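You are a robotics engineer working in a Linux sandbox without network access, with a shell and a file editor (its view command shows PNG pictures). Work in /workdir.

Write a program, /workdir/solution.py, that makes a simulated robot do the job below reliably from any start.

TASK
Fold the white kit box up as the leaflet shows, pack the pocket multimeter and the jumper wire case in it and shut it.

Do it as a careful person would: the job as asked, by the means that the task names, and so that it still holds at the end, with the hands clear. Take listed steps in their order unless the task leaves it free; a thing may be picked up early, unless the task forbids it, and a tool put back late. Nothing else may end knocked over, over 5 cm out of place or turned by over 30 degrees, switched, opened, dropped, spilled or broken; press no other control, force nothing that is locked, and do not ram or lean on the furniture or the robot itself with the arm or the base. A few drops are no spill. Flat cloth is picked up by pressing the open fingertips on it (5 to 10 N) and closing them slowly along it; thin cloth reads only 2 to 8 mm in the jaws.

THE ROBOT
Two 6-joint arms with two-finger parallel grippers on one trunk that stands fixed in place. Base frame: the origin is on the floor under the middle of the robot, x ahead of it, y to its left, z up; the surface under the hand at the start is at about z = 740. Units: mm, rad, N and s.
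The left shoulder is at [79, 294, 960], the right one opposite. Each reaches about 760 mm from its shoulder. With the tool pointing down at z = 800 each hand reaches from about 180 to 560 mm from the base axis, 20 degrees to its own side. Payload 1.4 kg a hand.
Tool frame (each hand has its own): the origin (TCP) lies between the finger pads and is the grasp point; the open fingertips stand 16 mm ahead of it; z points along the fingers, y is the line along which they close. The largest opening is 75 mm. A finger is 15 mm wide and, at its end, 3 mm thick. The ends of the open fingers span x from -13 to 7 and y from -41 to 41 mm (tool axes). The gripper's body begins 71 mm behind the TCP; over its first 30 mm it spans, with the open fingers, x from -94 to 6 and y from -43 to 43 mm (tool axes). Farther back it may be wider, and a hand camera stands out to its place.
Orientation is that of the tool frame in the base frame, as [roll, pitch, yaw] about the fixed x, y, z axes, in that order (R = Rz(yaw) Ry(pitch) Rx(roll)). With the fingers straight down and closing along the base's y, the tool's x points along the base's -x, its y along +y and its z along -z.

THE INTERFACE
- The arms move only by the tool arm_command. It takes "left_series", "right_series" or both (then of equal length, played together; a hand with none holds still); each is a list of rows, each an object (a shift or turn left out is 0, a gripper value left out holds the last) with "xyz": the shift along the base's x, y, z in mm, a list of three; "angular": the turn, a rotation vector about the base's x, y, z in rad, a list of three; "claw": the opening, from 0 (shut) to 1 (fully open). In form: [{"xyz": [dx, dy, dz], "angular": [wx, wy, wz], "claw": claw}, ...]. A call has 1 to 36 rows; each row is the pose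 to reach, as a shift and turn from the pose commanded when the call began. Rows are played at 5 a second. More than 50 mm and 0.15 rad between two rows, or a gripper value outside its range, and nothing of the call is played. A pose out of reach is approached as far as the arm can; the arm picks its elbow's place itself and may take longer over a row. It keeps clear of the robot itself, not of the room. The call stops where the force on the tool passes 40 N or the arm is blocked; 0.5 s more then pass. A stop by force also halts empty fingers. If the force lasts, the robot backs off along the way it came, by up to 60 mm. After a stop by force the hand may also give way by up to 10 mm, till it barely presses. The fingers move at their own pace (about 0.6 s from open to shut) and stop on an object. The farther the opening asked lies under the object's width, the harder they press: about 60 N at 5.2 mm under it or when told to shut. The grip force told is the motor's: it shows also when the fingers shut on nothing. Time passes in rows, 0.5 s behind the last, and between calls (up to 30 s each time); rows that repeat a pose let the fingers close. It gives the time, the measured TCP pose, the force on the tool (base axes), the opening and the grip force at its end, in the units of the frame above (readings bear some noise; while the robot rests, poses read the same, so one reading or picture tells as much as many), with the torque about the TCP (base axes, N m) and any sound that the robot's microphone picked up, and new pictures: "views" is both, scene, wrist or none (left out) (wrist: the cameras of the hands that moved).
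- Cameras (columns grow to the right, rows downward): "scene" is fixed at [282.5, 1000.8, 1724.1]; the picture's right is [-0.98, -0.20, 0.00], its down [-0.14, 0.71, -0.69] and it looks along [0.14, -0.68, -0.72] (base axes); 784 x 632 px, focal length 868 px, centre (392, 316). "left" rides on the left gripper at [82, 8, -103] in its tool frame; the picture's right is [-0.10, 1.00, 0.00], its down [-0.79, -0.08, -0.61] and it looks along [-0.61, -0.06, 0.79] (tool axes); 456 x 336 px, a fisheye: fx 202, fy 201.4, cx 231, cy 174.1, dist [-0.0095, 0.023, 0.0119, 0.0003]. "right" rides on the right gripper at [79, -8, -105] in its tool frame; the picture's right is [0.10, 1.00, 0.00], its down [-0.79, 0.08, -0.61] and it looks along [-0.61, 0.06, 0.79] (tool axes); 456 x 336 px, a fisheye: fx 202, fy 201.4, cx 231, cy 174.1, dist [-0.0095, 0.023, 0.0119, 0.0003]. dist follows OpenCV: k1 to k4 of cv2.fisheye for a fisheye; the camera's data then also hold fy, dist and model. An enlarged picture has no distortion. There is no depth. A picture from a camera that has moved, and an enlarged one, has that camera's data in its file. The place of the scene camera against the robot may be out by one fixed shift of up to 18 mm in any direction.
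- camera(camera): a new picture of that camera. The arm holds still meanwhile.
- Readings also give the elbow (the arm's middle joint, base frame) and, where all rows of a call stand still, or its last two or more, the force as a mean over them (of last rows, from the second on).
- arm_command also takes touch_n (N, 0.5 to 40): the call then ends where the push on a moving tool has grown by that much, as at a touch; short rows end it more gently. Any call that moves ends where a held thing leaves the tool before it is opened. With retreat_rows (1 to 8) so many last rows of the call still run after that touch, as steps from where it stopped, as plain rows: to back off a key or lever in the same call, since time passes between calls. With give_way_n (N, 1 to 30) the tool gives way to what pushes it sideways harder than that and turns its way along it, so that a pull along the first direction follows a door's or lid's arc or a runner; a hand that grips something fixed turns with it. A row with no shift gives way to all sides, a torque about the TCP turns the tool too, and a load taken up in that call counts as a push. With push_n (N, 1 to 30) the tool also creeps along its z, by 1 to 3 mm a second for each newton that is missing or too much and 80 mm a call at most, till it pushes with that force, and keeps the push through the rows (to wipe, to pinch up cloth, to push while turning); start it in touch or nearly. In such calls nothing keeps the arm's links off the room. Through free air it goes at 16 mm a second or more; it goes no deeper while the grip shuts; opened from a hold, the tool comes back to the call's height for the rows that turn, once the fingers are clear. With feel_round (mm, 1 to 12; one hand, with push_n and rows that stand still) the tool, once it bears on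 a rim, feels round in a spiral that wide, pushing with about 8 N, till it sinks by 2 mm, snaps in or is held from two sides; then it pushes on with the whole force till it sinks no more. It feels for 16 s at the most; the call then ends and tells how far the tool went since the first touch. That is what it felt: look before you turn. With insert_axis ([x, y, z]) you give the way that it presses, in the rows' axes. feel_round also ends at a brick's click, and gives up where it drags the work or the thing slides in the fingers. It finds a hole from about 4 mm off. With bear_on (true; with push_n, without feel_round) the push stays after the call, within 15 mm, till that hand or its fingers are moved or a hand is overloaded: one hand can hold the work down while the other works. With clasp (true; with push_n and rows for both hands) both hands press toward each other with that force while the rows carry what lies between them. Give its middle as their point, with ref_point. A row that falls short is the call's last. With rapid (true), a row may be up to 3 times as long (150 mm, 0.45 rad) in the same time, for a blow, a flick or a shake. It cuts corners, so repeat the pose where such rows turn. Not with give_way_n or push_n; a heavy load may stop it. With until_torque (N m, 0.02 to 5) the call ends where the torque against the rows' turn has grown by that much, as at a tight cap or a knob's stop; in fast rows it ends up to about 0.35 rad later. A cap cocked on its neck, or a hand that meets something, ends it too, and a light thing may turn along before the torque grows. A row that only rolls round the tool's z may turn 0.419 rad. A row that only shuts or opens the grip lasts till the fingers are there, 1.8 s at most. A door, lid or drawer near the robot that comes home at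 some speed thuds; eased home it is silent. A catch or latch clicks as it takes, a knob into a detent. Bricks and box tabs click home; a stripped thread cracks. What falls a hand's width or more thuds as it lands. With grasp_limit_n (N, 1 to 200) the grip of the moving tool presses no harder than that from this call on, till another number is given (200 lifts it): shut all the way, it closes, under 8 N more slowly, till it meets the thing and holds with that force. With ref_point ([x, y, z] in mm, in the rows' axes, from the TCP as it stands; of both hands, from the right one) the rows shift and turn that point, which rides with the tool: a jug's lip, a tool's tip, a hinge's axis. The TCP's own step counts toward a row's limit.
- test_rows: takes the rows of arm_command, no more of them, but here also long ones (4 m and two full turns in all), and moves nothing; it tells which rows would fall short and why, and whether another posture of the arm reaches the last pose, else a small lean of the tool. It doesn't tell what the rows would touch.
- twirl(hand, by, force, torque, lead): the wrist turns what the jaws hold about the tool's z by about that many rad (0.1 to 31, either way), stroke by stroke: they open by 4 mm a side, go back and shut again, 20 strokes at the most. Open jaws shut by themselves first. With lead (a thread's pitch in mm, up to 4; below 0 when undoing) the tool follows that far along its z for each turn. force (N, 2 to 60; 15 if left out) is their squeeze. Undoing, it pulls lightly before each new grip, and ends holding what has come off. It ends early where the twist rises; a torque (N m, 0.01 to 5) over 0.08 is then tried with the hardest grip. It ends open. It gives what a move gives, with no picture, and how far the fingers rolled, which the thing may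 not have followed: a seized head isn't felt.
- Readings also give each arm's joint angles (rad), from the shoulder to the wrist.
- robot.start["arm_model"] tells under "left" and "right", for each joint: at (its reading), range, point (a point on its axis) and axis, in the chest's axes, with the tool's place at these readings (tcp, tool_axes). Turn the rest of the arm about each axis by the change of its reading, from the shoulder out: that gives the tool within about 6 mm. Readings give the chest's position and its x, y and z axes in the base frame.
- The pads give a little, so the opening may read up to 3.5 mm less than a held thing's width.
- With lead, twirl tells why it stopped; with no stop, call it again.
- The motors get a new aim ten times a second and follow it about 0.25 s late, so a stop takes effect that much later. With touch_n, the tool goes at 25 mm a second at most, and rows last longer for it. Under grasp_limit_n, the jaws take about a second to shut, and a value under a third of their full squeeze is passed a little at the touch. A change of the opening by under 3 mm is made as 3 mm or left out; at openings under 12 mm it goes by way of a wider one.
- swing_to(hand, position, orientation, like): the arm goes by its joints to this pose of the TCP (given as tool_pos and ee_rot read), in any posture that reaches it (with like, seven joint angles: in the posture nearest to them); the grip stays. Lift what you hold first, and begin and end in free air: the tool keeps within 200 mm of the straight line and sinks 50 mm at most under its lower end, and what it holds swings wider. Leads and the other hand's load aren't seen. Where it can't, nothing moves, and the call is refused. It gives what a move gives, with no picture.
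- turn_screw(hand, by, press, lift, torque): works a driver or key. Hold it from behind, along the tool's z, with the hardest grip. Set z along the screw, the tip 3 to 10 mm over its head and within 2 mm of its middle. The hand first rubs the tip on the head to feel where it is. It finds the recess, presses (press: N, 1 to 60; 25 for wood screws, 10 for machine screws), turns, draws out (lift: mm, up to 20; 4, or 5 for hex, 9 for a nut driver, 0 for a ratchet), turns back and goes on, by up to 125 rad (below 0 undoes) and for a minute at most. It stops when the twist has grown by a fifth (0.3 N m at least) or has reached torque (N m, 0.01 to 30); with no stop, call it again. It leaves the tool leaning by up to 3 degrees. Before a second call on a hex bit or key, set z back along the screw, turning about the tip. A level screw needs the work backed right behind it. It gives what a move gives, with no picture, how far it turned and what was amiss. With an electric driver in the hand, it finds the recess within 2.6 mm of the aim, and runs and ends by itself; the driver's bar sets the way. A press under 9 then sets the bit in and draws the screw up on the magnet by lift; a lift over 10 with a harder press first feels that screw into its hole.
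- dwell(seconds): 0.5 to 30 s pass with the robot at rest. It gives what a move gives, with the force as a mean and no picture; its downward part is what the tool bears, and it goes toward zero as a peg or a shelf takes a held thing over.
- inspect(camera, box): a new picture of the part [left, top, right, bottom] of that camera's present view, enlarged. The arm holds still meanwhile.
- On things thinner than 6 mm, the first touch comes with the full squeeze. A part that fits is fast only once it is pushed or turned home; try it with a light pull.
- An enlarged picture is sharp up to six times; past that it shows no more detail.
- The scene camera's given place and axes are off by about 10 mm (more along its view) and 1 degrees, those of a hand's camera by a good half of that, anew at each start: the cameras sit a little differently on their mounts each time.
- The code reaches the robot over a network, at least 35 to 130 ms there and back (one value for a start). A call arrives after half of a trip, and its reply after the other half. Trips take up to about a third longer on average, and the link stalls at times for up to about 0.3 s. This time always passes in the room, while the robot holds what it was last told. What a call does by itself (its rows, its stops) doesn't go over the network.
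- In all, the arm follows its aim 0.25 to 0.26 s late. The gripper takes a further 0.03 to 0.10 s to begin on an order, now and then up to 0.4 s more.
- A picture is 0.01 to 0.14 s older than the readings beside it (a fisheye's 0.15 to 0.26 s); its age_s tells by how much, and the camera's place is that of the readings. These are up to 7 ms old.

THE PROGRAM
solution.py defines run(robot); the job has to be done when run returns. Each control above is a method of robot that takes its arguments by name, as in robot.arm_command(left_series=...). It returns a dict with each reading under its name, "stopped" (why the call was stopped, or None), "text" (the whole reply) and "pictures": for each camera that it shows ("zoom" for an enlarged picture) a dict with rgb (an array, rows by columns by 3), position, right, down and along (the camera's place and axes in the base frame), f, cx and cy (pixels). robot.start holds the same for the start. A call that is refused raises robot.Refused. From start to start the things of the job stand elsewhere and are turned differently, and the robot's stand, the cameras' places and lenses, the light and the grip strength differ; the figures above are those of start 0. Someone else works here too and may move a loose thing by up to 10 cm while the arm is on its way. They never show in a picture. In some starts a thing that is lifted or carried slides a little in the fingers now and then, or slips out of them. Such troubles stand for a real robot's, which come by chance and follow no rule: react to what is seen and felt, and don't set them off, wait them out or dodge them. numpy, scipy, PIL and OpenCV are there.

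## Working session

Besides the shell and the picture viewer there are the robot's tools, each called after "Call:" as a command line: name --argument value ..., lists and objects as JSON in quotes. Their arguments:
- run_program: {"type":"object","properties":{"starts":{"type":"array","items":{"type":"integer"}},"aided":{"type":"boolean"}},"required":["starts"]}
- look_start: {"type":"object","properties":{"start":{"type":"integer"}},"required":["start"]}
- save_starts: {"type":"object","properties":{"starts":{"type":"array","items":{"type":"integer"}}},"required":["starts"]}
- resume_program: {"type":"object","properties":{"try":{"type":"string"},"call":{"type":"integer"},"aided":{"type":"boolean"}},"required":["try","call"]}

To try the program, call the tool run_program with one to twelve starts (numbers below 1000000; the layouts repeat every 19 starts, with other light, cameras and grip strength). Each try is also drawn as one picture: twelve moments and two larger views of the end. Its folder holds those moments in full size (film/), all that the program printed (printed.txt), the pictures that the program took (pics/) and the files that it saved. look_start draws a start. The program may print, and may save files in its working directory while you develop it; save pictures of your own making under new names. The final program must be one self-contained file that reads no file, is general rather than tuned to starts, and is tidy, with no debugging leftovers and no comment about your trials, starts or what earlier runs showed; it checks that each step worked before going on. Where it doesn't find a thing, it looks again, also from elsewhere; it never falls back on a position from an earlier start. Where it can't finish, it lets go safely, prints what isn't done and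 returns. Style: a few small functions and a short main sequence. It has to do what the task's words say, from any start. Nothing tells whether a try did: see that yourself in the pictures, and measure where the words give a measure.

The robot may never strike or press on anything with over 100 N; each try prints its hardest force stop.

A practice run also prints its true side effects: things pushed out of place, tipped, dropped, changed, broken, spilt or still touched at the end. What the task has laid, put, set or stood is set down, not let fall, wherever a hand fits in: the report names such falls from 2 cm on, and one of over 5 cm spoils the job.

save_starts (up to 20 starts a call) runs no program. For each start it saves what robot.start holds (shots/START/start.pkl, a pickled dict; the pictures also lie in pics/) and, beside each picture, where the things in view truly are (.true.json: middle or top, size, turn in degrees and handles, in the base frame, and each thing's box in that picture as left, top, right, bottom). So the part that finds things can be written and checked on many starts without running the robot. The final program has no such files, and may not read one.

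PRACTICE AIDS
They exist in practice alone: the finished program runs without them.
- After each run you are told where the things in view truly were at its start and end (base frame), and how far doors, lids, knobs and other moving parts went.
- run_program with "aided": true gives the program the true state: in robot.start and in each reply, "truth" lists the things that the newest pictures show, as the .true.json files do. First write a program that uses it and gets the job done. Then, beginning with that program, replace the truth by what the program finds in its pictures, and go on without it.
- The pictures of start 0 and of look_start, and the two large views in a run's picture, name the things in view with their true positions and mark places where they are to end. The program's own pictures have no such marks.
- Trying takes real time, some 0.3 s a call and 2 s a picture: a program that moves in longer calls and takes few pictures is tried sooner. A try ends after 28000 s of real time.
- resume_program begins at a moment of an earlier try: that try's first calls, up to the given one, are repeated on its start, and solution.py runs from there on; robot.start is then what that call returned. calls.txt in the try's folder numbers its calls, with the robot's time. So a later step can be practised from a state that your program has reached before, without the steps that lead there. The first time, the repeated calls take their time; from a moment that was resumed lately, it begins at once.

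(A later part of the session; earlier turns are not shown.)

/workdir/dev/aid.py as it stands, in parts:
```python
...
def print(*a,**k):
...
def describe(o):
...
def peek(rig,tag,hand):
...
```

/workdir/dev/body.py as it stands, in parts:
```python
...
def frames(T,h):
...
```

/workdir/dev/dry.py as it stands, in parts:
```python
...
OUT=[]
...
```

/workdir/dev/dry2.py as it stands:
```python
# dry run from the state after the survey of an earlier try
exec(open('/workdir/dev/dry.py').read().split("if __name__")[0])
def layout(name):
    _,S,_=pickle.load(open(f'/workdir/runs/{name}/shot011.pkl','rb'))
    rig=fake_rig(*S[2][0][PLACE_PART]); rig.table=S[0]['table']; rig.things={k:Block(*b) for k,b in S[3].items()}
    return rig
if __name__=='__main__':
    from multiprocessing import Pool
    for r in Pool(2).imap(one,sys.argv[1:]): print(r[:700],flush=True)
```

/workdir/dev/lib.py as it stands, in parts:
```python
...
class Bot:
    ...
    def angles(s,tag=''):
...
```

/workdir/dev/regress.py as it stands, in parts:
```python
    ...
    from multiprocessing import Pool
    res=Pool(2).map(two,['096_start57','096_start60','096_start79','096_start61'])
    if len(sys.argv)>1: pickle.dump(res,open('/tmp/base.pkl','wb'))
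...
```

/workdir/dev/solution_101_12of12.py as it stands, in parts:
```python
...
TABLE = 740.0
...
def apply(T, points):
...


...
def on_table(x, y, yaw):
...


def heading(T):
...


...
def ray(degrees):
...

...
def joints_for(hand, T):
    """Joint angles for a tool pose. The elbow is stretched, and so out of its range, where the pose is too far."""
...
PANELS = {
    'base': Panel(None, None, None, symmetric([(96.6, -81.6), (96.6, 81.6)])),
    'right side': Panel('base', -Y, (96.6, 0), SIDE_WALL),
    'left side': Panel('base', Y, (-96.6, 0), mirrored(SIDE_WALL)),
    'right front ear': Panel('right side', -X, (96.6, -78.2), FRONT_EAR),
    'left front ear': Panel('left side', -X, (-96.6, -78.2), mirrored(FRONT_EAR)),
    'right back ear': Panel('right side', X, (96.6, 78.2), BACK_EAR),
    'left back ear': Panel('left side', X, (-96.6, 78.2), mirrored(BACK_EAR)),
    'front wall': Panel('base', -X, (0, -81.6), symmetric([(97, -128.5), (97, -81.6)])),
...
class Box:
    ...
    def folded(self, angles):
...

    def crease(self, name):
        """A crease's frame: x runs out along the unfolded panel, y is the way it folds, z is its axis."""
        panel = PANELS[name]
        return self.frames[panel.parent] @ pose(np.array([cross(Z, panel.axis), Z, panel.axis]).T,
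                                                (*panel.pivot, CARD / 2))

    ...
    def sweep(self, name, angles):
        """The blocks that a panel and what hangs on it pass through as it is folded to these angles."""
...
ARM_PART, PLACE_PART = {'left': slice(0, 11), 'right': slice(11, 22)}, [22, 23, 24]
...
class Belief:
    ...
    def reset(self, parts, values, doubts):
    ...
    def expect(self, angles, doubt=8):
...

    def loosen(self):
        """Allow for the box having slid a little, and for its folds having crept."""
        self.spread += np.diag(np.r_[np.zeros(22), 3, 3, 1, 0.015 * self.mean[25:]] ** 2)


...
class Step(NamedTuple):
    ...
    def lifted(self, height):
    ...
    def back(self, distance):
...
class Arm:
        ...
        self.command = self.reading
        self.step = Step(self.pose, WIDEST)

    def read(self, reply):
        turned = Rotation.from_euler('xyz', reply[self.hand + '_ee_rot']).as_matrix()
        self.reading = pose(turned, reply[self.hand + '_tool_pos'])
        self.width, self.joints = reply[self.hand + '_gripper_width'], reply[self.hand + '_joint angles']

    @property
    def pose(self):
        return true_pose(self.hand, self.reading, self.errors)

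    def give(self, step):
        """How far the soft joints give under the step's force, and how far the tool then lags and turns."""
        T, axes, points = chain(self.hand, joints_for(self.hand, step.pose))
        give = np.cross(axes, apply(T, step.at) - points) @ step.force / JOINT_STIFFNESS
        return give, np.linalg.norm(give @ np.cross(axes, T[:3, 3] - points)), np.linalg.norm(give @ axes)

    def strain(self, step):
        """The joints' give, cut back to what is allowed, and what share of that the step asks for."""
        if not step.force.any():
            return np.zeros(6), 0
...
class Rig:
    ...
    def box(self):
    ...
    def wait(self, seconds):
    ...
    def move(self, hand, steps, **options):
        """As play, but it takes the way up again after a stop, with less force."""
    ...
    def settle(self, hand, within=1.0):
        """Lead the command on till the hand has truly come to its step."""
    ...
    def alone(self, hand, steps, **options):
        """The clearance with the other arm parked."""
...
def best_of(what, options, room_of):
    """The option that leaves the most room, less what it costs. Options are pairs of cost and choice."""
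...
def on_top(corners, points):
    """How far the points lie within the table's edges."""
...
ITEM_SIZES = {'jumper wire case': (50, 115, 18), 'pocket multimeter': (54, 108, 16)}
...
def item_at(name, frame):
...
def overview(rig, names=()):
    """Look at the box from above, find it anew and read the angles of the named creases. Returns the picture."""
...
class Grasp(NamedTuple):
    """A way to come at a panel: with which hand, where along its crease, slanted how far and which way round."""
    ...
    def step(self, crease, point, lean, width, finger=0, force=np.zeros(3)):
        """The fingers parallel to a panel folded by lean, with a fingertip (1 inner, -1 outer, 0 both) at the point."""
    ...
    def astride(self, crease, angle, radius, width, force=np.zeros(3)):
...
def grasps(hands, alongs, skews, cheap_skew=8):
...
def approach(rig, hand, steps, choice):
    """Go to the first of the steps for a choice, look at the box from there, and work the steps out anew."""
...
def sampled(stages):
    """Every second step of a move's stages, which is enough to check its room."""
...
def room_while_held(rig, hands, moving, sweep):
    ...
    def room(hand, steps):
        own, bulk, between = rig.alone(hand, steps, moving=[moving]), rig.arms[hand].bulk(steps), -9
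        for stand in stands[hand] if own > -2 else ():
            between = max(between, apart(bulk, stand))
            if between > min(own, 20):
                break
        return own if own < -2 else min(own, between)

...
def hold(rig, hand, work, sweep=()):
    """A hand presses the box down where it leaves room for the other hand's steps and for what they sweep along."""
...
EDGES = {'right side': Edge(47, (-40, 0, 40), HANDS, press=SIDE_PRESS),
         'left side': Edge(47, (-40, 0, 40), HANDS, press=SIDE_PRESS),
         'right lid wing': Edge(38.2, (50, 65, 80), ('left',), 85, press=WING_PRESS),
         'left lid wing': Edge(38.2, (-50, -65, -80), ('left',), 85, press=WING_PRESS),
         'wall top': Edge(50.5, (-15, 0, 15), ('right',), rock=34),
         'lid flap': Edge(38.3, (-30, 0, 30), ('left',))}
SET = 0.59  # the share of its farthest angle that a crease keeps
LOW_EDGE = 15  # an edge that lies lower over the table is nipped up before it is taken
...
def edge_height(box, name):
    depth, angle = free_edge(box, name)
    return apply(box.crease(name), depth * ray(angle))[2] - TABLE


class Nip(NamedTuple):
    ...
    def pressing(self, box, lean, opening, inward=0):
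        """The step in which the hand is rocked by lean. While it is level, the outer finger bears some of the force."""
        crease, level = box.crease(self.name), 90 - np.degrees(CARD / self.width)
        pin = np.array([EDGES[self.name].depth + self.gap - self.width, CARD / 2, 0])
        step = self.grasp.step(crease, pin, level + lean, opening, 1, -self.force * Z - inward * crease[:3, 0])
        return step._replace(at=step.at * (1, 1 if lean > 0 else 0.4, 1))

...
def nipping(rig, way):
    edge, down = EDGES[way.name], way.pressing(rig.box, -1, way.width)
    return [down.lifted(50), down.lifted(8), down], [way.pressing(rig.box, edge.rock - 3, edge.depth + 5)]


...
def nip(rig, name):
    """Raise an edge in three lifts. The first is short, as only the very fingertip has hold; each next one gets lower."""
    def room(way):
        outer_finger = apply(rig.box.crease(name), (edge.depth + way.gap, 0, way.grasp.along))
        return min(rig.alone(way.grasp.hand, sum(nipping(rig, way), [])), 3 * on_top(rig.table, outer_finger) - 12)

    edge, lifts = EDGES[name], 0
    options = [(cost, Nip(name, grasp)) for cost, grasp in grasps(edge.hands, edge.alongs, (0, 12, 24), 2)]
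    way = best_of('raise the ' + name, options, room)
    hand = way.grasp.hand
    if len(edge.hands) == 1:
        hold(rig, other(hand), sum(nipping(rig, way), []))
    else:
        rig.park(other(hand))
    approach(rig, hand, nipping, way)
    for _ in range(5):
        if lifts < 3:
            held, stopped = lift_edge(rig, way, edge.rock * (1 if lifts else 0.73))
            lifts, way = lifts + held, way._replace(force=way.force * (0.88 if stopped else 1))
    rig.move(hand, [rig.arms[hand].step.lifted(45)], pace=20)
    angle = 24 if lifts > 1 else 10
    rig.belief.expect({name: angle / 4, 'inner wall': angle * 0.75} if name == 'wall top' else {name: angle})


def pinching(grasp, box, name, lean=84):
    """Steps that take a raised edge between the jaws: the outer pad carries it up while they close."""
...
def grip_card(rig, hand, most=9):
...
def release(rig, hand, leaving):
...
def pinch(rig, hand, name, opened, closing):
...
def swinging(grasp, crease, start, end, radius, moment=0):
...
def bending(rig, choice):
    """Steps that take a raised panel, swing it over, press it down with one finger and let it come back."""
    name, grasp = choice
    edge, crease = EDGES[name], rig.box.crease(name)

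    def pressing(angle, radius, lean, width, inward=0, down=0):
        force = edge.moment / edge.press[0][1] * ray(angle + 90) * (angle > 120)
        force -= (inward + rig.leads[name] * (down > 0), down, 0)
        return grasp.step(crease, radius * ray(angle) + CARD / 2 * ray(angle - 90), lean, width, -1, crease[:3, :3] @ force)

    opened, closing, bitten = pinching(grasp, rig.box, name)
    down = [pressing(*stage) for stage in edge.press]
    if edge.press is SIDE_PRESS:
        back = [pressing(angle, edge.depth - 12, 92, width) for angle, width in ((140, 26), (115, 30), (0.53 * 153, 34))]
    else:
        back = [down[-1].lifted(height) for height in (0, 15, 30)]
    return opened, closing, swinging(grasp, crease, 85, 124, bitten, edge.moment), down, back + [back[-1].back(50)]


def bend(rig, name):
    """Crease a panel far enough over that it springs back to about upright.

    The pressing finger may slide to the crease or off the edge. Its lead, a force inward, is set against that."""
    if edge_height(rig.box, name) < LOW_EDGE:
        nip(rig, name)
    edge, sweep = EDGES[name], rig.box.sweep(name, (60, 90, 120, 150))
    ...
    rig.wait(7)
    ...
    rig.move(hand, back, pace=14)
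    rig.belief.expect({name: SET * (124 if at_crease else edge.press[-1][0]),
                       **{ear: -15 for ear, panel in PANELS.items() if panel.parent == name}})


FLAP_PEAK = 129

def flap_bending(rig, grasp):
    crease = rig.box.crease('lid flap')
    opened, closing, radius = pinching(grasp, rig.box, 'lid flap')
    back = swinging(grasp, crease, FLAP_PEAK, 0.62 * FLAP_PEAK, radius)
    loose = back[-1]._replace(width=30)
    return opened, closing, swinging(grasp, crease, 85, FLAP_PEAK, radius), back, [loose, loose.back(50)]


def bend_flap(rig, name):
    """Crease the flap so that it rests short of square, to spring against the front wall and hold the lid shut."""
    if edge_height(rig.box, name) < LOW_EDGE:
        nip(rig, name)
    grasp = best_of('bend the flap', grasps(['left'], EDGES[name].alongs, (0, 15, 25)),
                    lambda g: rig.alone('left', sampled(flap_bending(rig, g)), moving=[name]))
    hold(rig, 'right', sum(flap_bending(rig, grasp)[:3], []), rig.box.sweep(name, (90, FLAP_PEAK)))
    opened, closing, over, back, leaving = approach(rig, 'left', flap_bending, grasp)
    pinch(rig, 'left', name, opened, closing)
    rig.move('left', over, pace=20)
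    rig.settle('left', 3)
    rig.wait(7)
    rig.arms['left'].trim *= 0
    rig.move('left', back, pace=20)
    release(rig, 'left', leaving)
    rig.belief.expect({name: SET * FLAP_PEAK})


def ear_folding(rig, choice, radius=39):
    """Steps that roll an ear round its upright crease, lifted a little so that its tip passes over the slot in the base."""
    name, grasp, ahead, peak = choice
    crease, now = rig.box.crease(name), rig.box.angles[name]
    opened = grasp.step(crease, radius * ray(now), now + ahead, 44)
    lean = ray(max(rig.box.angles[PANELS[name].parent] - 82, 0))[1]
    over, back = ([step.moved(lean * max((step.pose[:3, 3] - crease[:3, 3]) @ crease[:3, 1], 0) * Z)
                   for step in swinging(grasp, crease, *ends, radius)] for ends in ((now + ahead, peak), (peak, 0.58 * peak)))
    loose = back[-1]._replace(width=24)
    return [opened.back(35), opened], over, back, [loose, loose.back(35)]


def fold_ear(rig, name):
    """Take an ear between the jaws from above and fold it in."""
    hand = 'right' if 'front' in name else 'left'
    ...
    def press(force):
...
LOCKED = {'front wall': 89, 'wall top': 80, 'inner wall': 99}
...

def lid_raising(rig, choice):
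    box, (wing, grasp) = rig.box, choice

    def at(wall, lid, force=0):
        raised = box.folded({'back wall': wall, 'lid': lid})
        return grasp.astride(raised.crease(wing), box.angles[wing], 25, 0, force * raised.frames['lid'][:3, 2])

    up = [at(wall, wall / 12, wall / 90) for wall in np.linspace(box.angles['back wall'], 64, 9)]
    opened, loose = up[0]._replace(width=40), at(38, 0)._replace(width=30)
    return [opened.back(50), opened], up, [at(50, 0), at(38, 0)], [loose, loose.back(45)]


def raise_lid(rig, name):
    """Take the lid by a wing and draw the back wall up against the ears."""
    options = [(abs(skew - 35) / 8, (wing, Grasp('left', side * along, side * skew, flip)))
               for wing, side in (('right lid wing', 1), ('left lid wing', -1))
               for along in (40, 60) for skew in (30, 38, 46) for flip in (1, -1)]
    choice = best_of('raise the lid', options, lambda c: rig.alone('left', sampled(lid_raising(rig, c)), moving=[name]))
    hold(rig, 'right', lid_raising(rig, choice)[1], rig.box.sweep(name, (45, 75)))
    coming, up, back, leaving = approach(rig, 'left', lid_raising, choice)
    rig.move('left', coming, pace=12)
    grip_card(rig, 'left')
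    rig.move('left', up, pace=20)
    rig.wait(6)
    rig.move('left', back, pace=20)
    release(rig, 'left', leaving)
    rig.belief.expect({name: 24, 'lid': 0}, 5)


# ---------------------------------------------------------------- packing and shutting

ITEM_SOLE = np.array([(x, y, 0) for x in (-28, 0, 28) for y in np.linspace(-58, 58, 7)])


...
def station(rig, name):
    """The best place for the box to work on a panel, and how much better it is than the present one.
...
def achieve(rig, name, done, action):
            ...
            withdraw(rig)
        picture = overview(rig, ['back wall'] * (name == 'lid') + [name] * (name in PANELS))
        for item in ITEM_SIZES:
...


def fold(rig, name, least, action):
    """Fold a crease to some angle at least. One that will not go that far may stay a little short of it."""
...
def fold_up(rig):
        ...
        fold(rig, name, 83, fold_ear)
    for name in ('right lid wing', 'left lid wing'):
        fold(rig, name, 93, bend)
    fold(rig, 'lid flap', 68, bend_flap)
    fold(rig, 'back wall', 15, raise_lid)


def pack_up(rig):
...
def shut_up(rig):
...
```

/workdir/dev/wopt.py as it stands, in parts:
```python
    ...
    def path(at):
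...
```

View /workdir/m.png

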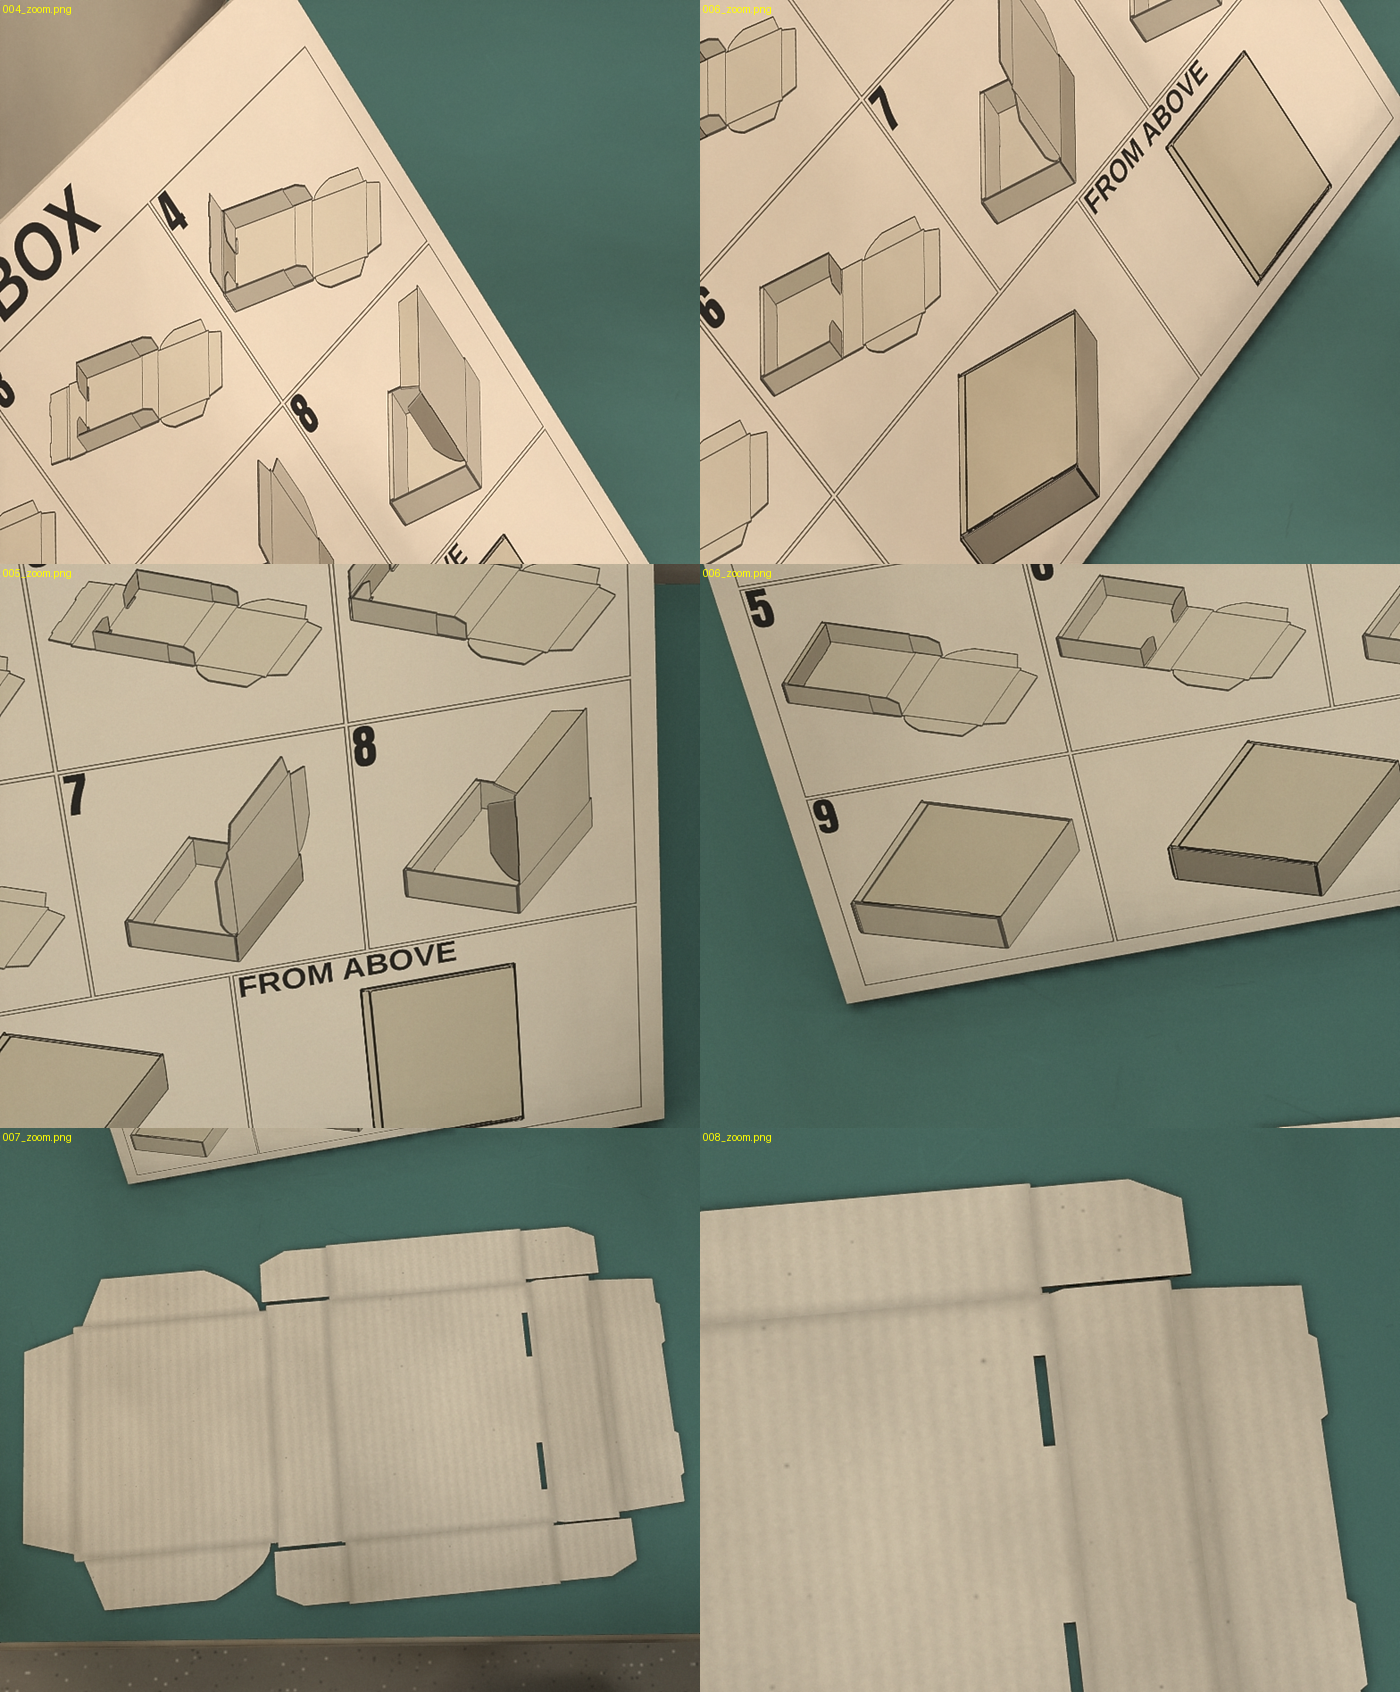

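```bash
cd /workdir && cat dev/fake.py && cat > /tmp/t1.py <<'E'
exec(open('/workdir/dev/dry2.py').read().split("if __name__")[0])
import glob
def state(name):
    rig=layout(name)
    rig.belief.reset(PLACE_PART,(382,55,-2),1)
    rig.belief.expect({**{k:89 for k in PANELS if 'side' in k or 'ear' in k},**LOCKED,'back wall':42,'lid':-2,'lid flap':20},1)
    for k in ITEM_SIZES: rig.things[k]=item_at(k,on_table(400,-300,0))
    return rig
def steps(rig,name,grasp,ahead,wall,peak=162,now=0,radius=29):
    w0=rig.box.angles['back wall']
    def at(angle,w): return grasp.astride(rig.box.folded({'back wall':w}).crease(name),angle,radius,0)
    opened=grasp.step(rig.box.crease(name),radius*ray(now),now+ahead,44)
    return [opened.back(40),opened]+[at(a,w) for a,w in np.linspace((now+ahead,w0),(peak,wall),7)]
rig=state('096_start58')
print(describe(rig.things['leaflet'].frame))
for name,side in (('right lid wing',1),('left lid wing',-1)):
  out=[]
  for skew in (45,60,75,90):
    for flip in (1,-1):
      for ahead in (0,20,40,55):
        for wall in (25,42,60,85):
            g=Grasp('left',38*side,side*skew,flip)
            S=steps(rig,name,g,ahead,wall)
            r=rig.alone('left',S,moving=['back wall'])
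            out.append((round(r),skew,flip,ahead,wall,rig.tightest))
  out.sort(reverse=True); print(name); [print('  ',o) for o in out[:14]]
  for flip in (1,-1):
    for skew in (60,90):
      S=steps(rig,name,Grasp('left',38*side,side*skew,flip),0,42)
      print(flip,skew,[np.round(np.degrees(joints_for('left',s.pose))).astype(int).tolist() for s in S[1::2]+S[-1:]])
E
OMP_NUM_THREADS=1 python /tmp/t1.py
```

```text
# offline stand-in for the robot: follows commands exactly, takes no pictures
exec(open('/workdir/dev/aid.py').read())
START=pickle.load(open('/workdir/shots/15/start.pkl','rb'))
class Fake:
    Refused=KeyError
    def __init__(s): s.start=START; s.r={**START,'text':'time'}; s.rows=0; s.calls=0; s.limit=0; s.item=2
    def arm_command(s,**k):
        s.calls+=1; s.limit=k.get('grasp_limit_n',s.limit)
        for h in HANDS:
            if h+'_series' in k:
                r=k[h+'_series'][-1]; s.rows+=len(k[h+'_series'])
                s.r[h+'_tool_pos']=np.array(s.r[h+'_tool_pos'])+r['xyz']
                s.r[h+'_ee_rot']=(Rotation.from_rotvec(r['angular'])*Rotation.from_euler('xyz',s.r[h+'_ee_rot'])).as_euler('xyz')
                s.r[h+'_gripper_width']=max({16:45,30:52}.get(s.limit,6.3),r['claw']*75)
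        return {**s.r,'text':'heard: click' if s.r['left_gripper_width']==22 else 'time'}
    def dwell(s,**k): return s.r
PEEK[0]=False
def debug_reply(rig,reply): rig.reply=reply
def look(rig,hand): pass
def Picture(rig,hand): pass
def find_item(*a): return True
def spot(*a): return True
def gone(*a): return False
def face_of(*a): return None
def slid(*a): return np.eye(4)
class Picture:
    def __init__(s,*a): pass
def overview(rig,names=()): vantage(rig,rig.worker,apply(rig.box.frame,(0,0.7*np.mean([np.mean(PANELS[n].outline,0)[1] for n in names] or [60]),0)),330)
def fake_rig(x,y,yaw):
    rig=Rig(Fake()); RIG[0]=rig; rig.belief.reset(PLACE_PART,(x,y,yaw),1); rig.table=np.array([(100,-500),(800,-500),(800,700),(100,700)],float); rig.park('left'); rig.park('right'); return rig
LEAF={0:(613,254,-13,190,-392),1:(564,104,10,153,-494),2:(560,256,-6,149,-401),3:(694,226,-3,292,-296),4:(705,202,-5,288,-449),5:(603,153,-5,192,-494),6:(554,190,6,152,-398),7:(552,194,-4,153,-443),8:(607,160,-3,148,-407),9:(692,136,7,236,-443),15:(635,175,11,200,-430)}
def layout(n):
    T={t['name']:t for t in json.load(open(f'/workdir/shots/{n}/pics/000_scene.true.json'))['things']}; P=lambda k:(*T[k]['centre'][:2],T[k]['yaw'])
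    rig=fake_rig(*P('white kit box')); x,y,a,near,end=LEAF[n]
    rig.things={'leaflet':leaflet_at(on_table(x,y,a)),**{k:item_at(k,on_table(*P(k))) for k in ITEM_SIZES}}
    rig.table=np.array([(near,end),(800,end),(800,700),(near,700)],float); return rigTraceback (most recent call last):
  File "/tmp/t1.py", line 1, in <module>
    exec(open('/workdir/dev/dry2.py').read().split("if __name__")[0])
    ~~~~^^^^^^^^^^^^^^^^^^^^^^^^^^^^^^^^^^^^^^^^^^^^^^^^^^^^^^^^^^^^^
  File "<string>", line 2
    exec(open('/workdir/dev/dry.py').read().split("
                                                  ^
SyntaxError: unterminated string literal (detected at line 2)
```

```bash
cd /workdir && sed -i '1s/.*/exec(open("\/workdir\/dev\/dry2.py").read().split("\\nif __name__")[0])/' /tmp/t1.py && OMP_NUM_THREADS=1 python /tmp/t1.py
```

```text
@561,109,11
right lid wing
   (11, 90, 1, 55, 85, 'joints')
   (11, 90, 1, 55, 60, 'joints')
   (11, 90, 1, 55, 42, 'joints')
   (3, 90, 1, 40, 85, 'joints')
   (3, 90, 1, 40, 60, 'joints')
   (3, 90, 1, 40, 42, 'joints')
   (-20, 90, 1, 55, 25, 'joints')
   (-20, 90, 1, 40, 25, 'joints')
   (-23, 75, 1, 55, 85, 'joints')
   (-23, 75, 1, 55, 60, 'joints')
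   (-23, 75, 1, 55, 42, 'joints')
   (-23, 75, 1, 55, 25, 'joints')
   (-43, 75, 1, 40, 85, 'joints')
   (-43, 75, 1, 40, 60, 'joints')
1 60 [[-10, 85, 14, 130, 57, 138], [-8, 80, 14, 122, 64, 123], [-5, 43, 72, 71, 71, 88], [-9, 24, 109, 29, 60, 48], [-13, 23, 118, 14, 48, 26]]
1 90 [[-13, 48, 80, 69, 42, 157], [-14, 49, 79, 70, 42, 129], [-14, 52, 75, 71, 43, 75], [-13, 54, 70, 73, 42, 22], [-13, 54, 69, 74, 42, -4]]
-1 60 [[-5, 88, 14, 125, 54, -38], [-1, 81, 14, 118, 60, -51], [5, 43, 66, 74, 70, -81], [1, 10, 125, 22, 64, -121], [-7, 10, 140, 0, 51, -147]]
-1 90 [[-11, 73, 31, 91, 42, -19], [-8, 64, 42, 86, 41, -43], [-7, 45, 72, 73, 41, -94], [-10, 34, 94, 66, 41, -153], [-13, 35, 99, 64, 42, 175]]
left lid wing
   (25, 90, -1, 55, 25, 'strain')
   (25, 90, -1, 40, 25, 'strain')
   (25, 90, -1, 20, 25, 'strain')
   (20, 90, -1, 0, 25, 'stand')
   (20, 75, -1, 55, 25, 'joints')
   (20, 75, -1, 40, 25, 'joints')
   (20, 75, -1, 20, 25, 'joints')
   (-4, 60, -1, 55, 25, 'joints')
   (-4, 60, -1, 40, 25, 'joints')
   (-4, 60, -1, 20, 25, 'joints')
   (-11, 75, -1, 0, 25, 'stand')
   (-15, 75, -1, 55, 42, 'joints')
   (-15, 75, -1, 40, 42, 'joints')
   (-15, 75, -1, 20, 42, 'joints')
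1 60 [[-41, -7, 169, 27, 34, 147], [-15, -42, 169, 32, 51, -150], [9, -11, 136, 48, 70, -89], [1, 29, 99, 76, 64, -60], [-4, 46, 84, 88, 60, -48]]
1 90 [[-32, 12, 141, 60, 50, 134], [-25, 5, 141, 63, 47, 168], [-14, 6, 130, 62, 43, -123], [-13, 20, 117, 61, 42, -68], [-15, 27, 112, 61, 43, -44]]
-1 60 [[-33, -1, 153, 25, 34, -19], [-25, -11, 153, 26, 48, 17], [-12, -1, 135, 47, 69, 69], [-11, 23, 112, 73, 70, 107], [-14, 35, 103, 85, 66, 123]]
-1 90 [[-22, 23, 124, 59, 45, -34], [-23, 24, 124, 58, 46, -8], [-24, 24, 126, 58, 47, 43], [-25, 22, 128, 58, 47, 97], [-25, 20, 129, 58, 47, 124]]
```

```bash
cd /workdir && for s in 53 55 58 60 63; do echo == $s; grep -A40 "propped" runs/096_start$s/log.txt | grep -E "propped|press|push|seated|heard|lock_front|TEXT" | sed -E 's/\[[-0-9. ]+\]\[[-0-9. ]+\] e\[[^]]*\]\[[^]]*\]//' | cut -c1-130 | head -16; done
```

```text
== 53
== 55
== 58
 [692.2] propped l  w12.7 F[-1 3 21] t | d-1,0,0.4 wt=58
 plan press the wall home 0 0 0 -55 25.0 strain
 [707.2] press r  w0.0 F[ 0 0 24] t[0 0 0 0 0 0] | d-2,-0,0.0 fw=90 wt=70 iw=107
 [708.8] push l  w15.5 F[-2 2 19] t | d-2,-0,0.0 fw=90 wt=70 iw=108
 [710.3] push l  w19.6 F[ 0 2 20] t | d-2,-0,-0.0 fw=90 wt=70 iw=109
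 [711.6] push l  w14.4 F[ 0 2 20] t | d-3,-0,-0.0 fw=90 wt=70 iw=109
 [713.0] push l  w23.9 F[ 0 3 19] t | d-3,-0,-0.0 fw=90 wt=74 iw=106
TEXT heard: click, click
 [714.3] push l  w12.7 F[ 0 2 19] t | d-3,-0,-0.0 fw=90 wt=82 iw=97
[727.3] #35 lock_front front wall 148/160s1 146/160s1 > fw=90 wt=80 iw=99 375,58,3.0 | d-2,-0,-0.4 
== 60
 [681.1] propped l  w12.9 F[ 1 2 20] t | d-1,1,0.4 wt=58
 plan press the wall home 0 0 0 -55 25.0 strain
 [697.9] press r  w0.0 F[-1 -1 24] t[0 0 0 0 0 0] | d-1,0,0.0 wt=70 iw=108
 [699.3] push l  w15.7 F[ 1 1 18] t | d-1,0,0.0 wt=70 iw=109
 [700.8] push l  w19.2 F[-1 2 21] t | d-1,0,0.0 wt=73 iw=107
TEXT heard: click, click
 [702.0] push l  w15.0 F[ 0 2 20] t | d-1,0,0.0 wt=82 iw=97
[714.9] #37 lock_front front wall 86/88s1 86/88s0 > fw=88 wt=80 iw=99 376,64,-2.6 | d-2,-1,0.1 
== 63
 [705.2] propped l  w12.9 F[ 2 1 20] t | d6,0,-0.1 ls=92 rfe=90 fw=91 wt=59
 plan press the wall home 0 0 0 -55 20.9 arm
 [719.8] press r  w0.0 F[ 0 0 23] t[0 0 0 0 0 0] | d5,0,0.0 ls=92 rfe=90 fw=90 wt=70 iw=108
TEXT heard: click, click
 [721.2] push l  w15.6 F[ 0 0 19] t | d5,0,0.1 ls=92 rfe=90 fw=90 wt=80 iw=100
[734.7] #37 lock_front front wall 129/151s1 128/150s1 > fw=91 wt=80 iw=99 383,63,-1.2 | d5,-1,-0.1 rfe=90grep: runs/096_start53/log.txt: No such file or directory
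grep: runs/096_start55/log.txt: No such file or directory
```

```bash
cd /workdir && python - <<'E'
import sys; sys.path.insert(0,'dev'); from ed import *
sub(A,'''    def crease(self, name):''','''    @property
    def laid(self):
        """The box with its lid down on the table, as it is under a hand's press."""
        return self.folded({'back wall': 0, 'lid': 0})

    def crease(self, name):''')
sub(D,"rig.alone(hand, steps, moving=[moving]), rig.arms","rig.alone(hand, steps, box=rig.box.laid, moving=[moving]), rig.arms")
sub(D,"return apply(box.crease(name), depth * ray(angle))[2] - TABLE","return apply(box.laid.crease(name), depth * ray(angle))[2] - TABLE")
sub(D,"crease, level = box.crease(self.name), 90","crease, level = box.laid.crease(self.name), 90")
sub(D,"""    return [down.lifted(50), down.lifted(8), down], [""","""    sprung = rig.box.crease(way.name)[2, 3] - TABLE
    return [down.lifted(50 + sprung), down.lifted(8), down], [""")
sub(D,"""        outer_finger = apply(rig.box.crease(name), (edge.depth + way.gap, 0, way.grasp.along))
        return min(rig.alone(way.grasp.hand, sum(nipping(rig, way), [])), 3 * on_top(rig.table, outer_finger) - 12)
""","""        outer_finger = apply(rig.box.laid.crease(name), (edge.depth + way.gap, 0, way.grasp.along))
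        return min(rig.alone(way.grasp.hand, sum(nipping(rig, way), []), box=rig.box.laid),
                   3 * on_top(rig.table, outer_finger) - 12)
""")
sub(D,"rig.move(hand, [rig.arms[hand].step.lifted(45)], pace=20)\n","rig.move(hand, nipping(rig, way)[0][:1], pace=20)\n    rig.belief.unsettle_lid()\n")
sub(D,"edge, crease = EDGES[name], rig.box.crease(name)\n\n    def pressing","edge, crease = EDGES[name], rig.box.laid.crease(name)\n\n    def pressing")
sub(D,"back = [down[-1].lifted(height) for height in (0, 15, 30)]","back = [down[-1].lifted(height) for height in (0, 15, 30, 50)]")
sub(D,"""    rig.belief.expect({name: SET * (124 if at_crease""","""    rig.belief.unsettle_lid()
    rig.belief.expect({name: SET * (124 if at_crease""")
cut(D,"def flap_bending","def ear_folding",'''def flap_bending(rig, grasp):
    """Steps that take the flap, stand the lid upright by it, lay the lid down again and fold the flap."""
    crease = rig.box.laid.crease('lid flap')
    opened, closing, radius = pinching(grasp, rig.box, 'lid flap')

    def drawn(wall, lid):
        box = rig.box.folded({'back wall': wall, 'lid': lid})
        return grasp.astride(box.crease('lid flap'), max(85 - wall - lid, 0), radius, 0, 4 * box.frames['lid'][:3, 1])

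    up = [drawn(wall, wall / 9) for wall in np.linspace(0, 88, 9)]
    down = [drawn(wall, 0) for wall in np.linspace(88, 0, 9)]
    back = swinging(grasp, crease, FLAP_PEAK, 0.62 * FLAP_PEAK, radius)
    loose = back[-1]._replace(width=30)
    return opened, closing, up, down + swinging(grasp, crease, 85, FLAP_PEAK, radius), back, [loose, loose.back(100)]


def bend_flap(rig, name):
    """Raise the back wall against the ears, and then crease the flap.

    It is to rest short of square, to spring against the front wall and hold the lid shut."""
    if edge_height(rig.box, name) < LOW_EDGE:
        nip(rig, name)
    grasp = best_of('bend the flap', grasps(['left'], EDGES[name].alongs, (0, 15, 25)),
                    lambda g: rig.alone('left', sampled(flap_bending(rig, g)), moving=['back wall']))
    hold(rig, 'right', sampled(flap_bending(rig, grasp)), rig.box.sweep('back wall', (45, 90)))
    opened, closing, up, over, back, leaving = approach(rig, 'left', flap_bending, grasp)
    pinch(rig, 'left', name, opened, closing)
    rig.belief.expect({'back wall': 15, 'lid': 0}, 8)
    rig.move('left', up, pace=20, rest=2)
    peek(rig, 'upright', 'left')
    grip_card(rig, 'left')
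    rig.move('left', over, pace=20)
    rig.settle('left', 3)
    rig.wait(7)
    peek(rig, 'peak', 'left')
    rig.arms['left'].trim *= 0
    rig.move('left', back, pace=20)
    release(rig, 'left', leaving)
    rig.belief.expect({name: SET * FLAP_PEAK})


''')
sub(A,'''    def loosen(self):''','''    def unsettle_lid(self):
        """Allow for a lid that has sprung up once to rest at another height."""
        if self.box.angles['back wall'] > 2:
            self.expect({name: self.box.angles[name] for name in ('back wall', 'lid')}, 4)

    def loosen(self):''')
sub(D,"np.linspace(box.angles['back wall'], 64, 9)]","np.linspace(box.angles['back wall'], 88, 11)]")
sub(D,"opened, loose = up[0]._replace(width=40), at(38, 0)._replace(width=30)\n    return [opened.back(50), opened], up, [at(50, 0), at(38, 0)], [loose, loose.back(45)]",
 "opened, loose = at(box.angles['back wall'], box.angles['lid'])._replace(width=40), at(48, 0)._replace(width=30)\n    return [opened.back(50), opened], up, [at(70, 0), at(48, 0)], [loose, loose.back(45)]")
sub(D,"""    options = [(abs(skew - 35) / 8, (wing""","""    options = [(abs(skew - 50) / 8, (wing""")
sub(D,"for skew in (30, 38, 46) for flip","for skew in (38, 46, 54, 62) for flip")
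sub(D,"rig.box.sweep(name, (45, 75)))","rig.box.sweep(name, (45, 90)))")
sub(D,"rig.belief.expect({name: 24, 'lid': 0}, 5)","rig.belief.expect({name: 40, 'lid': 0}, 5)")
sub(J,"""    for name in ('right lid wing', 'left lid wing'):
        fold(rig, name, 93, bend)
    fold(rig, 'lid flap', 68, bend_flap)
    fold(rig, 'back wall', 15, raise_lid)""","""    fold(rig, 'lid flap', 68, bend_flap)
    for name in ('right lid wing', 'left lid wing'):
        fold(rig, name, 93, bend)
    fold(rig, 'back wall', 30, raise_lid)""")
sub(J,"overview(rig, ['back wall'] * (name == 'lid') + [name] * (name in PANELS))","overview(rig, ['back wall'] * (name in ('lid', 'lid flap')) + [name] * (name in PANELS))")
E
cat > /tmp/t2.py <<'E'
exec(open("/workdir/dev/dry2.py").read().split("\nif __name__")[0])
def debug(*a):
    if 'plan' in str(a[0]) or str(a[0])[0]!=' ': OUT.append(' '.join(str(fmt(x)) for x in a))
def two(name):
    global print
    p=print; print=print_; OUT.clear()
    rig=layout(name)
    rig.belief.expect({**{k:89 for k in PANELS if 'side' in k or 'ear' in k},**LOCKED},1)
    rig.belief.reset(PLACE_PART,(382,55,-2),1)
    g,_=station(rig,'left back ear'); rig.belief.reset(PLACE_PART,(*g[:2,3],heading(g)),1)
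    for k,x in zip(ITEM_SIZES,(330,450)): rig.things[k]=item_at(k,on_table(x,-280,0))
    try:
        fold(rig, 'lid flap', 68, bend_flap)
        for n in ('right lid wing', 'left lid wing'): fold(rig, n, 93, bend)
        fold(rig, 'back wall', 30, raise_lid)
        if len(sys.argv)>1: pack_up(rig); shut_up(rig)
    except Failed as e: OUT.append('FAILED '+str(e))
    print=p
    return name+' '+describe(rig.things['leaflet'].frame)+'\n   '+'\n   '.join(re.sub(r' z\[.*\]','',o) for o in dict.fromkeys(OUT) if 'look' not in o)
from multiprocessing import Pool
for r in Pool(2).imap(two,['096_start58','096_start60']): print(r,flush=True)
E
time OMP_NUM_THREADS=1 python /tmp/t2.py all
```

```text
096_start58 @561,109,11
    plan raise the lid flap lid flap left 0 0 -1 24 6 25.0 strain
    plan hold the box 22.7 stand
    plan bend the flap left 0 15 -1 25.0 strain
    plan raise the right lid wing right lid wing left 80 0 -1 24 6 12.4 leaflet
    plan bend the right lid wing left 65 0 -1 25.0 strain
    plan raise the left lid wing left lid wing left -80 0 1 24 6 4.8 stand
    plan bend the left lid wing left -65 0 -1 21.7 joints
   plan raise the lid left lid wing left -60 -62 1 -4.5 joints
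   Trying again, as no room to raise the lid.
   FAILED the back wall is not in its place
096_start60 @690,226,-3
    plan raise the lid flap lid flap left 0 0 -1 24 6 25.0 strain
    plan hold the box 22.8 stand
    plan bend the flap left 0 15 -1 25.0 strain
    plan raise the right lid wing right lid wing left 65 0 -1 24 6 25.0 strain
    plan bend the right lid wing left 65 0 -1 22.8 joints
    plan move the box . left side left 0 0 1 25.0 strain
   carried 402,55,-8.0
    plan raise the left lid wing left lid wing left -65 0 -1 24 6 25.0 strain
    plan hold the box 18.8 strain
    plan bend the left lid wing left -65 0 -1 25.0 strain
   carried 382,55,-2.0
   plan raise the lid left lid wing left -60 -62 1 -5.5 joints
   Trying again, as no room to raise the lid.
   FAILED the back wall is not in its place
real	0m6.698s
user	0m12.493s
sys	0m0.097s
```

```bash
cd /workdir && cat > /tmp/t3.py <<'E'
exec(open("/workdir/dev/dry2.py").read().split("\nif __name__")[0])
rig=layout('096_start58')
rig.belief.expect({**{k:89 for k in PANELS if 'side' in k or 'ear' in k},**LOCKED,'back wall':12,'lid flap':76,'left lid wing':102,'right lid wing':102},1)
rig.belief.reset(PLACE_PART,(382,55,-2),1)
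for k,x in zip(ITEM_SIZES,(330,450)): rig.things[k]=item_at(k,on_table(x,-280,0))
for wing,side in (('right lid wing', 1), ('left lid wing', -1)):
  for along in (40,60):
    for skew in (38,46,54,62,70):
      for flip in (1,-1):
        c=(wing,Grasp('left',side*along,side*skew,flip)); S=lid_raising(rig,c)
        r=rig.alone('left',sampled(S),moving=['back wall']); t=rig.tightest
        if r>-40: print(wing,along,skew,flip,round(r),t,[np.round(np.degrees(joints_for('left',s.pose))).astype(int).tolist() for s in (S[0][1],S[1][-1])])
E
OMP_NUM_THREADS=1 python /tmp/t3.py
```

```text
right lid wing 40 62 1 -36 joints [[-20, 61, 76, 61, 42, 52], [33, 59, 33, 101, 121, 113]]
right lid wing 40 70 1 -14 joints [[-21, 69, 66, 72, 36, 44], [30, 53, 43, 93, 114, 108]]
right lid wing 60 62 1 -18 joints [[-18, 59, 80, 56, 41, 55], [33, 57, 41, 95, 121, 113]]
right lid wing 60 70 1 1 joints [[-19, 67, 71, 66, 35, 47], [30, 52, 49, 88, 114, 108]]
left lid wing 40 54 1 -36 joints [[-16, 25, 121, 58, 53, -109], [53, 53, 63, 102, 108, -21]]
left lid wing 40 62 1 -16 joints [[-21, 30, 119, 62, 48, -117], [52, 45, 71, 93, 106, -24]]
left lid wing 40 70 1 -38 joints [[-24, 36, 116, 68, 43, -125], [51, 38, 79, 85, 103, -27]]
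left lid wing 60 54 1 -26 joints [[-12, 24, 124, 53, 52, -105], [53, 54, 66, 98, 108, -21]]
left lid wing 60 62 1 -7 joints [[-17, 29, 122, 58, 46, -113], [52, 46, 74, 89, 106, -24]]
left lid wing 60 70 1 -31 joints [[-21, 35, 119, 64, 41, -121], [50, 39, 82, 81, 103, -27]]
```

```bash
cd /workdir && python - <<'E'
import sys; sys.path.insert(0,'dev'); from ed import *
cut(D,"def lid_raising",None,'''def lid_raising(rig, choice):
    box, (wing, grasp, top) = rig.box, choice

    def at(wall, lid, force=0):
        raised = box.folded({'back wall': wall, 'lid': lid})
        return grasp.astride(raised.crease(wing), box.angles[wing], 25, 0, force * raised.frames['lid'][:3, 2])

    up = [at(wall, wall / 12, wall / 90) for wall in np.linspace(box.angles['back wall'], top, 11)]
    opened, loose = at(box.angles['back wall'], box.angles['lid'])._replace(width=30), at(SET * top, 0)._replace(width=30)
    return [opened.back(50), opened], up, [at(0.8 * top, 0), at(SET * top, 0)], [loose, loose.back(45)]


def raise_lid(rig, name):
    """Take the lid by a wing and stand it up again."""
    def room(choice):
        stages = lid_raising(rig, choice)
        return min(rig.alone('left', sampled(stages), moving=[name]), rig.alone('left', stages[0], moving=choice[:1]))

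    options = [(abs(skew - 50) / 8 + 88 - top, (wing, Grasp('left', side * along, side * skew, 1), top))
               for wing, side in (('right lid wing', 1), ('left lid wing', -1))
               for along in (40, 55, 70) for skew in (38, 46, 54, 62, 70) for top in (88, 84, 80, 64)]
    choice = best_of('raise the lid', options, room)
    hold(rig, 'right', lid_raising(rig, choice)[1], rig.box.sweep(name, (45, 90)))
    coming, up, back, leaving = approach(rig, 'left', lid_raising, choice)
    rig.move('left', coming, pace=12)
    grip_card(rig, 'left')
    rig.move('left', up, pace=20)
    rig.wait(6)
    peek(rig, 'peak', 'left')
    rig.move('left', back, pace=20)
    release(rig, 'left', leaving)
    rig.belief.expect({name: 0.45 * choice[-1], 'lid': 0}, 5)
''')
E
cat > /tmp/t3.py <<'E'
exec(open("/workdir/dev/dry2.py").read().split("\nif __name__")[0])
rig=layout('096_start58')
rig.belief.expect({**{k:89 for k in PANELS if 'side' in k or 'ear' in k},**LOCKED,'back wall':12,'lid flap':76,'left lid wing':102,'right lid wing':102},1)
rig.belief.reset(PLACE_PART,(382,55,-2),1)
for k,x in zip(ITEM_SIZES,(330,450)): rig.things[k]=item_at(k,on_table(x,-280,0))
for wing,side in (('right lid wing', 1), ('left lid wing', -1)):
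  for along in (40,55,70,85):
    for skew in (46,54,62,70):
      o=[]
      for top in (88,84,80):
        c=(wing,Grasp('left',side*along,side*skew,1),top); S=lid_raising(rig,c)
        o.append((round(rig.alone('left',sampled(S),moving=['back wall'])),rig.tightest))
      r=rig.alone('left',S[0],moving=[wing])
      print(wing,along,skew,o,round(r),rig.tightest)
E
OMP_NUM_THREADS=1 python /tmp/t3.py
```

```text
right lid wing 40 46 [(-84, 'joints'), (-68, 'joints'), (-27, 'joints')] -5 lid flap
right lid wing 40 54 [(-71, 'joints'), (-31, 'joints'), (-8, 'joints')] -6 lid flap
right lid wing 40 62 [(-36, 'joints'), (-11, 'joints'), (7, 'joints')] -11 lid flap
right lid wing 40 70 [(-14, 'joints'), (3, 'joints'), (3, 'joints')] -15 lid flap
right lid wing 55 46 [(-79, 'joints'), (-47, 'joints'), (-18, 'joints')] -2 lid flap
right lid wing 55 54 [(-53, 'joints'), (-20, 'joints'), (1, 'joints')] -13 lid flap
right lid wing 55 62 [(-22, 'joints'), (-1, 'joints'), (16, 'joints')] -18 lid flap
right lid wing 55 70 [(-3, 'joints'), (14, 'joints'), (15, 'joints')] -13 lid flap
right lid wing 70 46 [(-75, 'joints'), (-35, 'joints'), (-9, 'joints')] -17 lid flap
right lid wing 70 54 [(-36, 'joints'), (-10, 'joints'), (10, 'joints')] -16 lid flap
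right lid wing 70 62 [(-10, 'joints'), (9, 'joints'), (24, 'joints')] -22 lid flap
right lid wing 70 70 [(8, 'joints'), (23, 'joints'), (24, 'table')] -21 lid flap
right lid wing 85 46 [(-69, 'joints'), (-25, 'joints'), (-1, 'joints')] -13 lid flap
right lid wing 85 54 [(-24, 'joints'), (-1, 'joints'), (18, 'joints')] -13 lid flap
right lid wing 85 62 [(0, 'joints'), (17, 'joints'), (25, 'strain')] -19 lid flap
right lid wing 85 70 [(17, 'joints'), (17, 'table'), (17, 'table')] -22 lid flap
left lid wing 40 46 [(-58, 'joints'), (-42, 'joints'), (-27, 'joints')] 25 strain
left lid wing 40 54 [(-36, 'joints'), (-21, 'joints'), (-8, 'joints')] 5 joints
left lid wing 40 62 [(-16, 'joints'), (-16, 'joints'), (-16, 'joints')] -16 joints
left lid wing 40 70 [(-38, 'joints'), (-38, 'joints'), (-38, 'joints')] -38 joints
left lid wing 55 46 [(-51, 'joints'), (-35, 'joints'), (-20, 'joints')] 25 strain
left lid wing 55 54 [(-28, 'joints'), (-14, 'joints'), (-1, 'joints')] 12 joints
left lid wing 55 62 [(-10, 'joints'), (-10, 'joints'), (-10, 'joints')] -10 joints
left lid wing 55 70 [(-33, 'joints'), (-33, 'joints'), (-33, 'joints')] -33 joints
left lid wing 70 46 [(-44, 'joints'), (-28, 'joints'), (-14, 'joints')] 25 strain
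left lid wing 70 54 [(-21, 'joints'), (-7, 'joints'), (6, 'joints')] 20 joints
left lid wing 70 62 [(-2, 'joints'), (-2, 'joints'), (-2, 'joints')] -2 joints
left lid wing 70 70 [(-26, 'joints'), (-26, 'joints'), (-26, 'joints')] -26 joints
left lid wing 85 46 [(-38, 'joints'), (-22, 'joints'), (-8, 'joints')] 25 strain
left lid wing 85 54 [(-14, 'joints'), (0, 'joints'), (13, 'joints')] 25 strain
left lid wing 85 62 [(6, 'joints'), (6, 'joints'), (6, 'joints')] 6 joints
left lid wing 85 70 [(-19, 'joints'), (-19, 'joints'), (-19, 'joints')] -19 joints
```

```bash
cd /workdir && python - <<'E'
import sys; sys.path.insert(0,'dev'); from ed import *
sub(D,"box, (wing, grasp, top) = rig.box, choice","box, wing, (grasp, top) = rig.box, 'left lid wing', choice")
sub(D,"moving=choice[:1]","moving=['left lid wing']")
cut(D,"    options = [(abs(skew - 50) / 8 + 88","    choice = best_of('raise the lid'","""    options = [(2 * (88 - top), (Grasp('left', -along, -skew, 1), top))
               for along in (70, 85, 95) for skew in (38, 46, 54, 58, 62) for top in (88, 84, 80, 64)]
""")
E
OMP_NUM_THREADS=1 python /tmp/t2.py all; grep "^\[" runs/096_start58/log.txt | grep "right back ear"; grep -n " 835\.[0-9]" runs/096_start58/calls.txt;  grep "^\[" runs/096_start60/log.txt | grep "right back ear"; ls runs | grep ^096
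```

```text
096_start58 @561,109,11
    plan raise the lid flap lid flap left 0 0 -1 24 6 25.0 strain
    plan hold the box 22.7 stand
    plan bend the flap left 0 15 -1 25.0 strain
    plan raise the right lid wing right lid wing left 80 0 -1 24 6 12.4 leaflet
    plan bend the right lid wing left 65 0 -1 25.0 strain
    plan raise the left lid wing left lid wing left -80 0 1 24 6 4.8 stand
    plan bend the left lid wing left -65 0 -1 21.7 joints
    plan raise the lid left -95 -62 1 88 12.9 strain
   plan hold the box -10.8 front wall
   Trying again, as no room to hold the box.
   FAILED the back wall is not in its place
096_start60 @690,226,-3
    plan raise the lid flap lid flap left 0 0 -1 24 6 25.0 strain
    plan hold the box 22.8 stand
    plan bend the flap left 0 15 -1 25.0 strain
    plan raise the right lid wing right lid wing left 65 0 -1 24 6 25.0 strain
    plan bend the right lid wing left 65 0 -1 22.8 joints
    plan move the box . left side left 0 0 1 25.0 strain
   carried 402,55,-8.0
    plan raise the left lid wing left lid wing left -65 0 -1 24 6 25.0 strain
    plan hold the box 18.8 strain
    plan bend the left lid wing left -65 0 -1 25.0 strain
   carried 382,55,-2.0
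    plan raise the lid left -95 -62 1 88 15.0 joints
   plan hold the box -10.8 front wall
   Trying again, as no room to hold the box.
   FAILED the back wall is not in its place
[835.7] #39 fold_ear right back ear 179/183s1 180/183s1 > rbe=87 376,55,2.5 | d-3,3,-0.0 
408:408 835.7 s dwell
409:409 835.8 s camera
[826.0] #41 fold_ear right back ear 115/115s1 115/115s1 > rbe=88 377,62,-2.9 | d-4,1,0.5 
096_start57
096_start58
096_start59
096_start60
096_start61
096_start62
096_start63
096_start64
096_start67
096_start71
096_start74
096_start79
```

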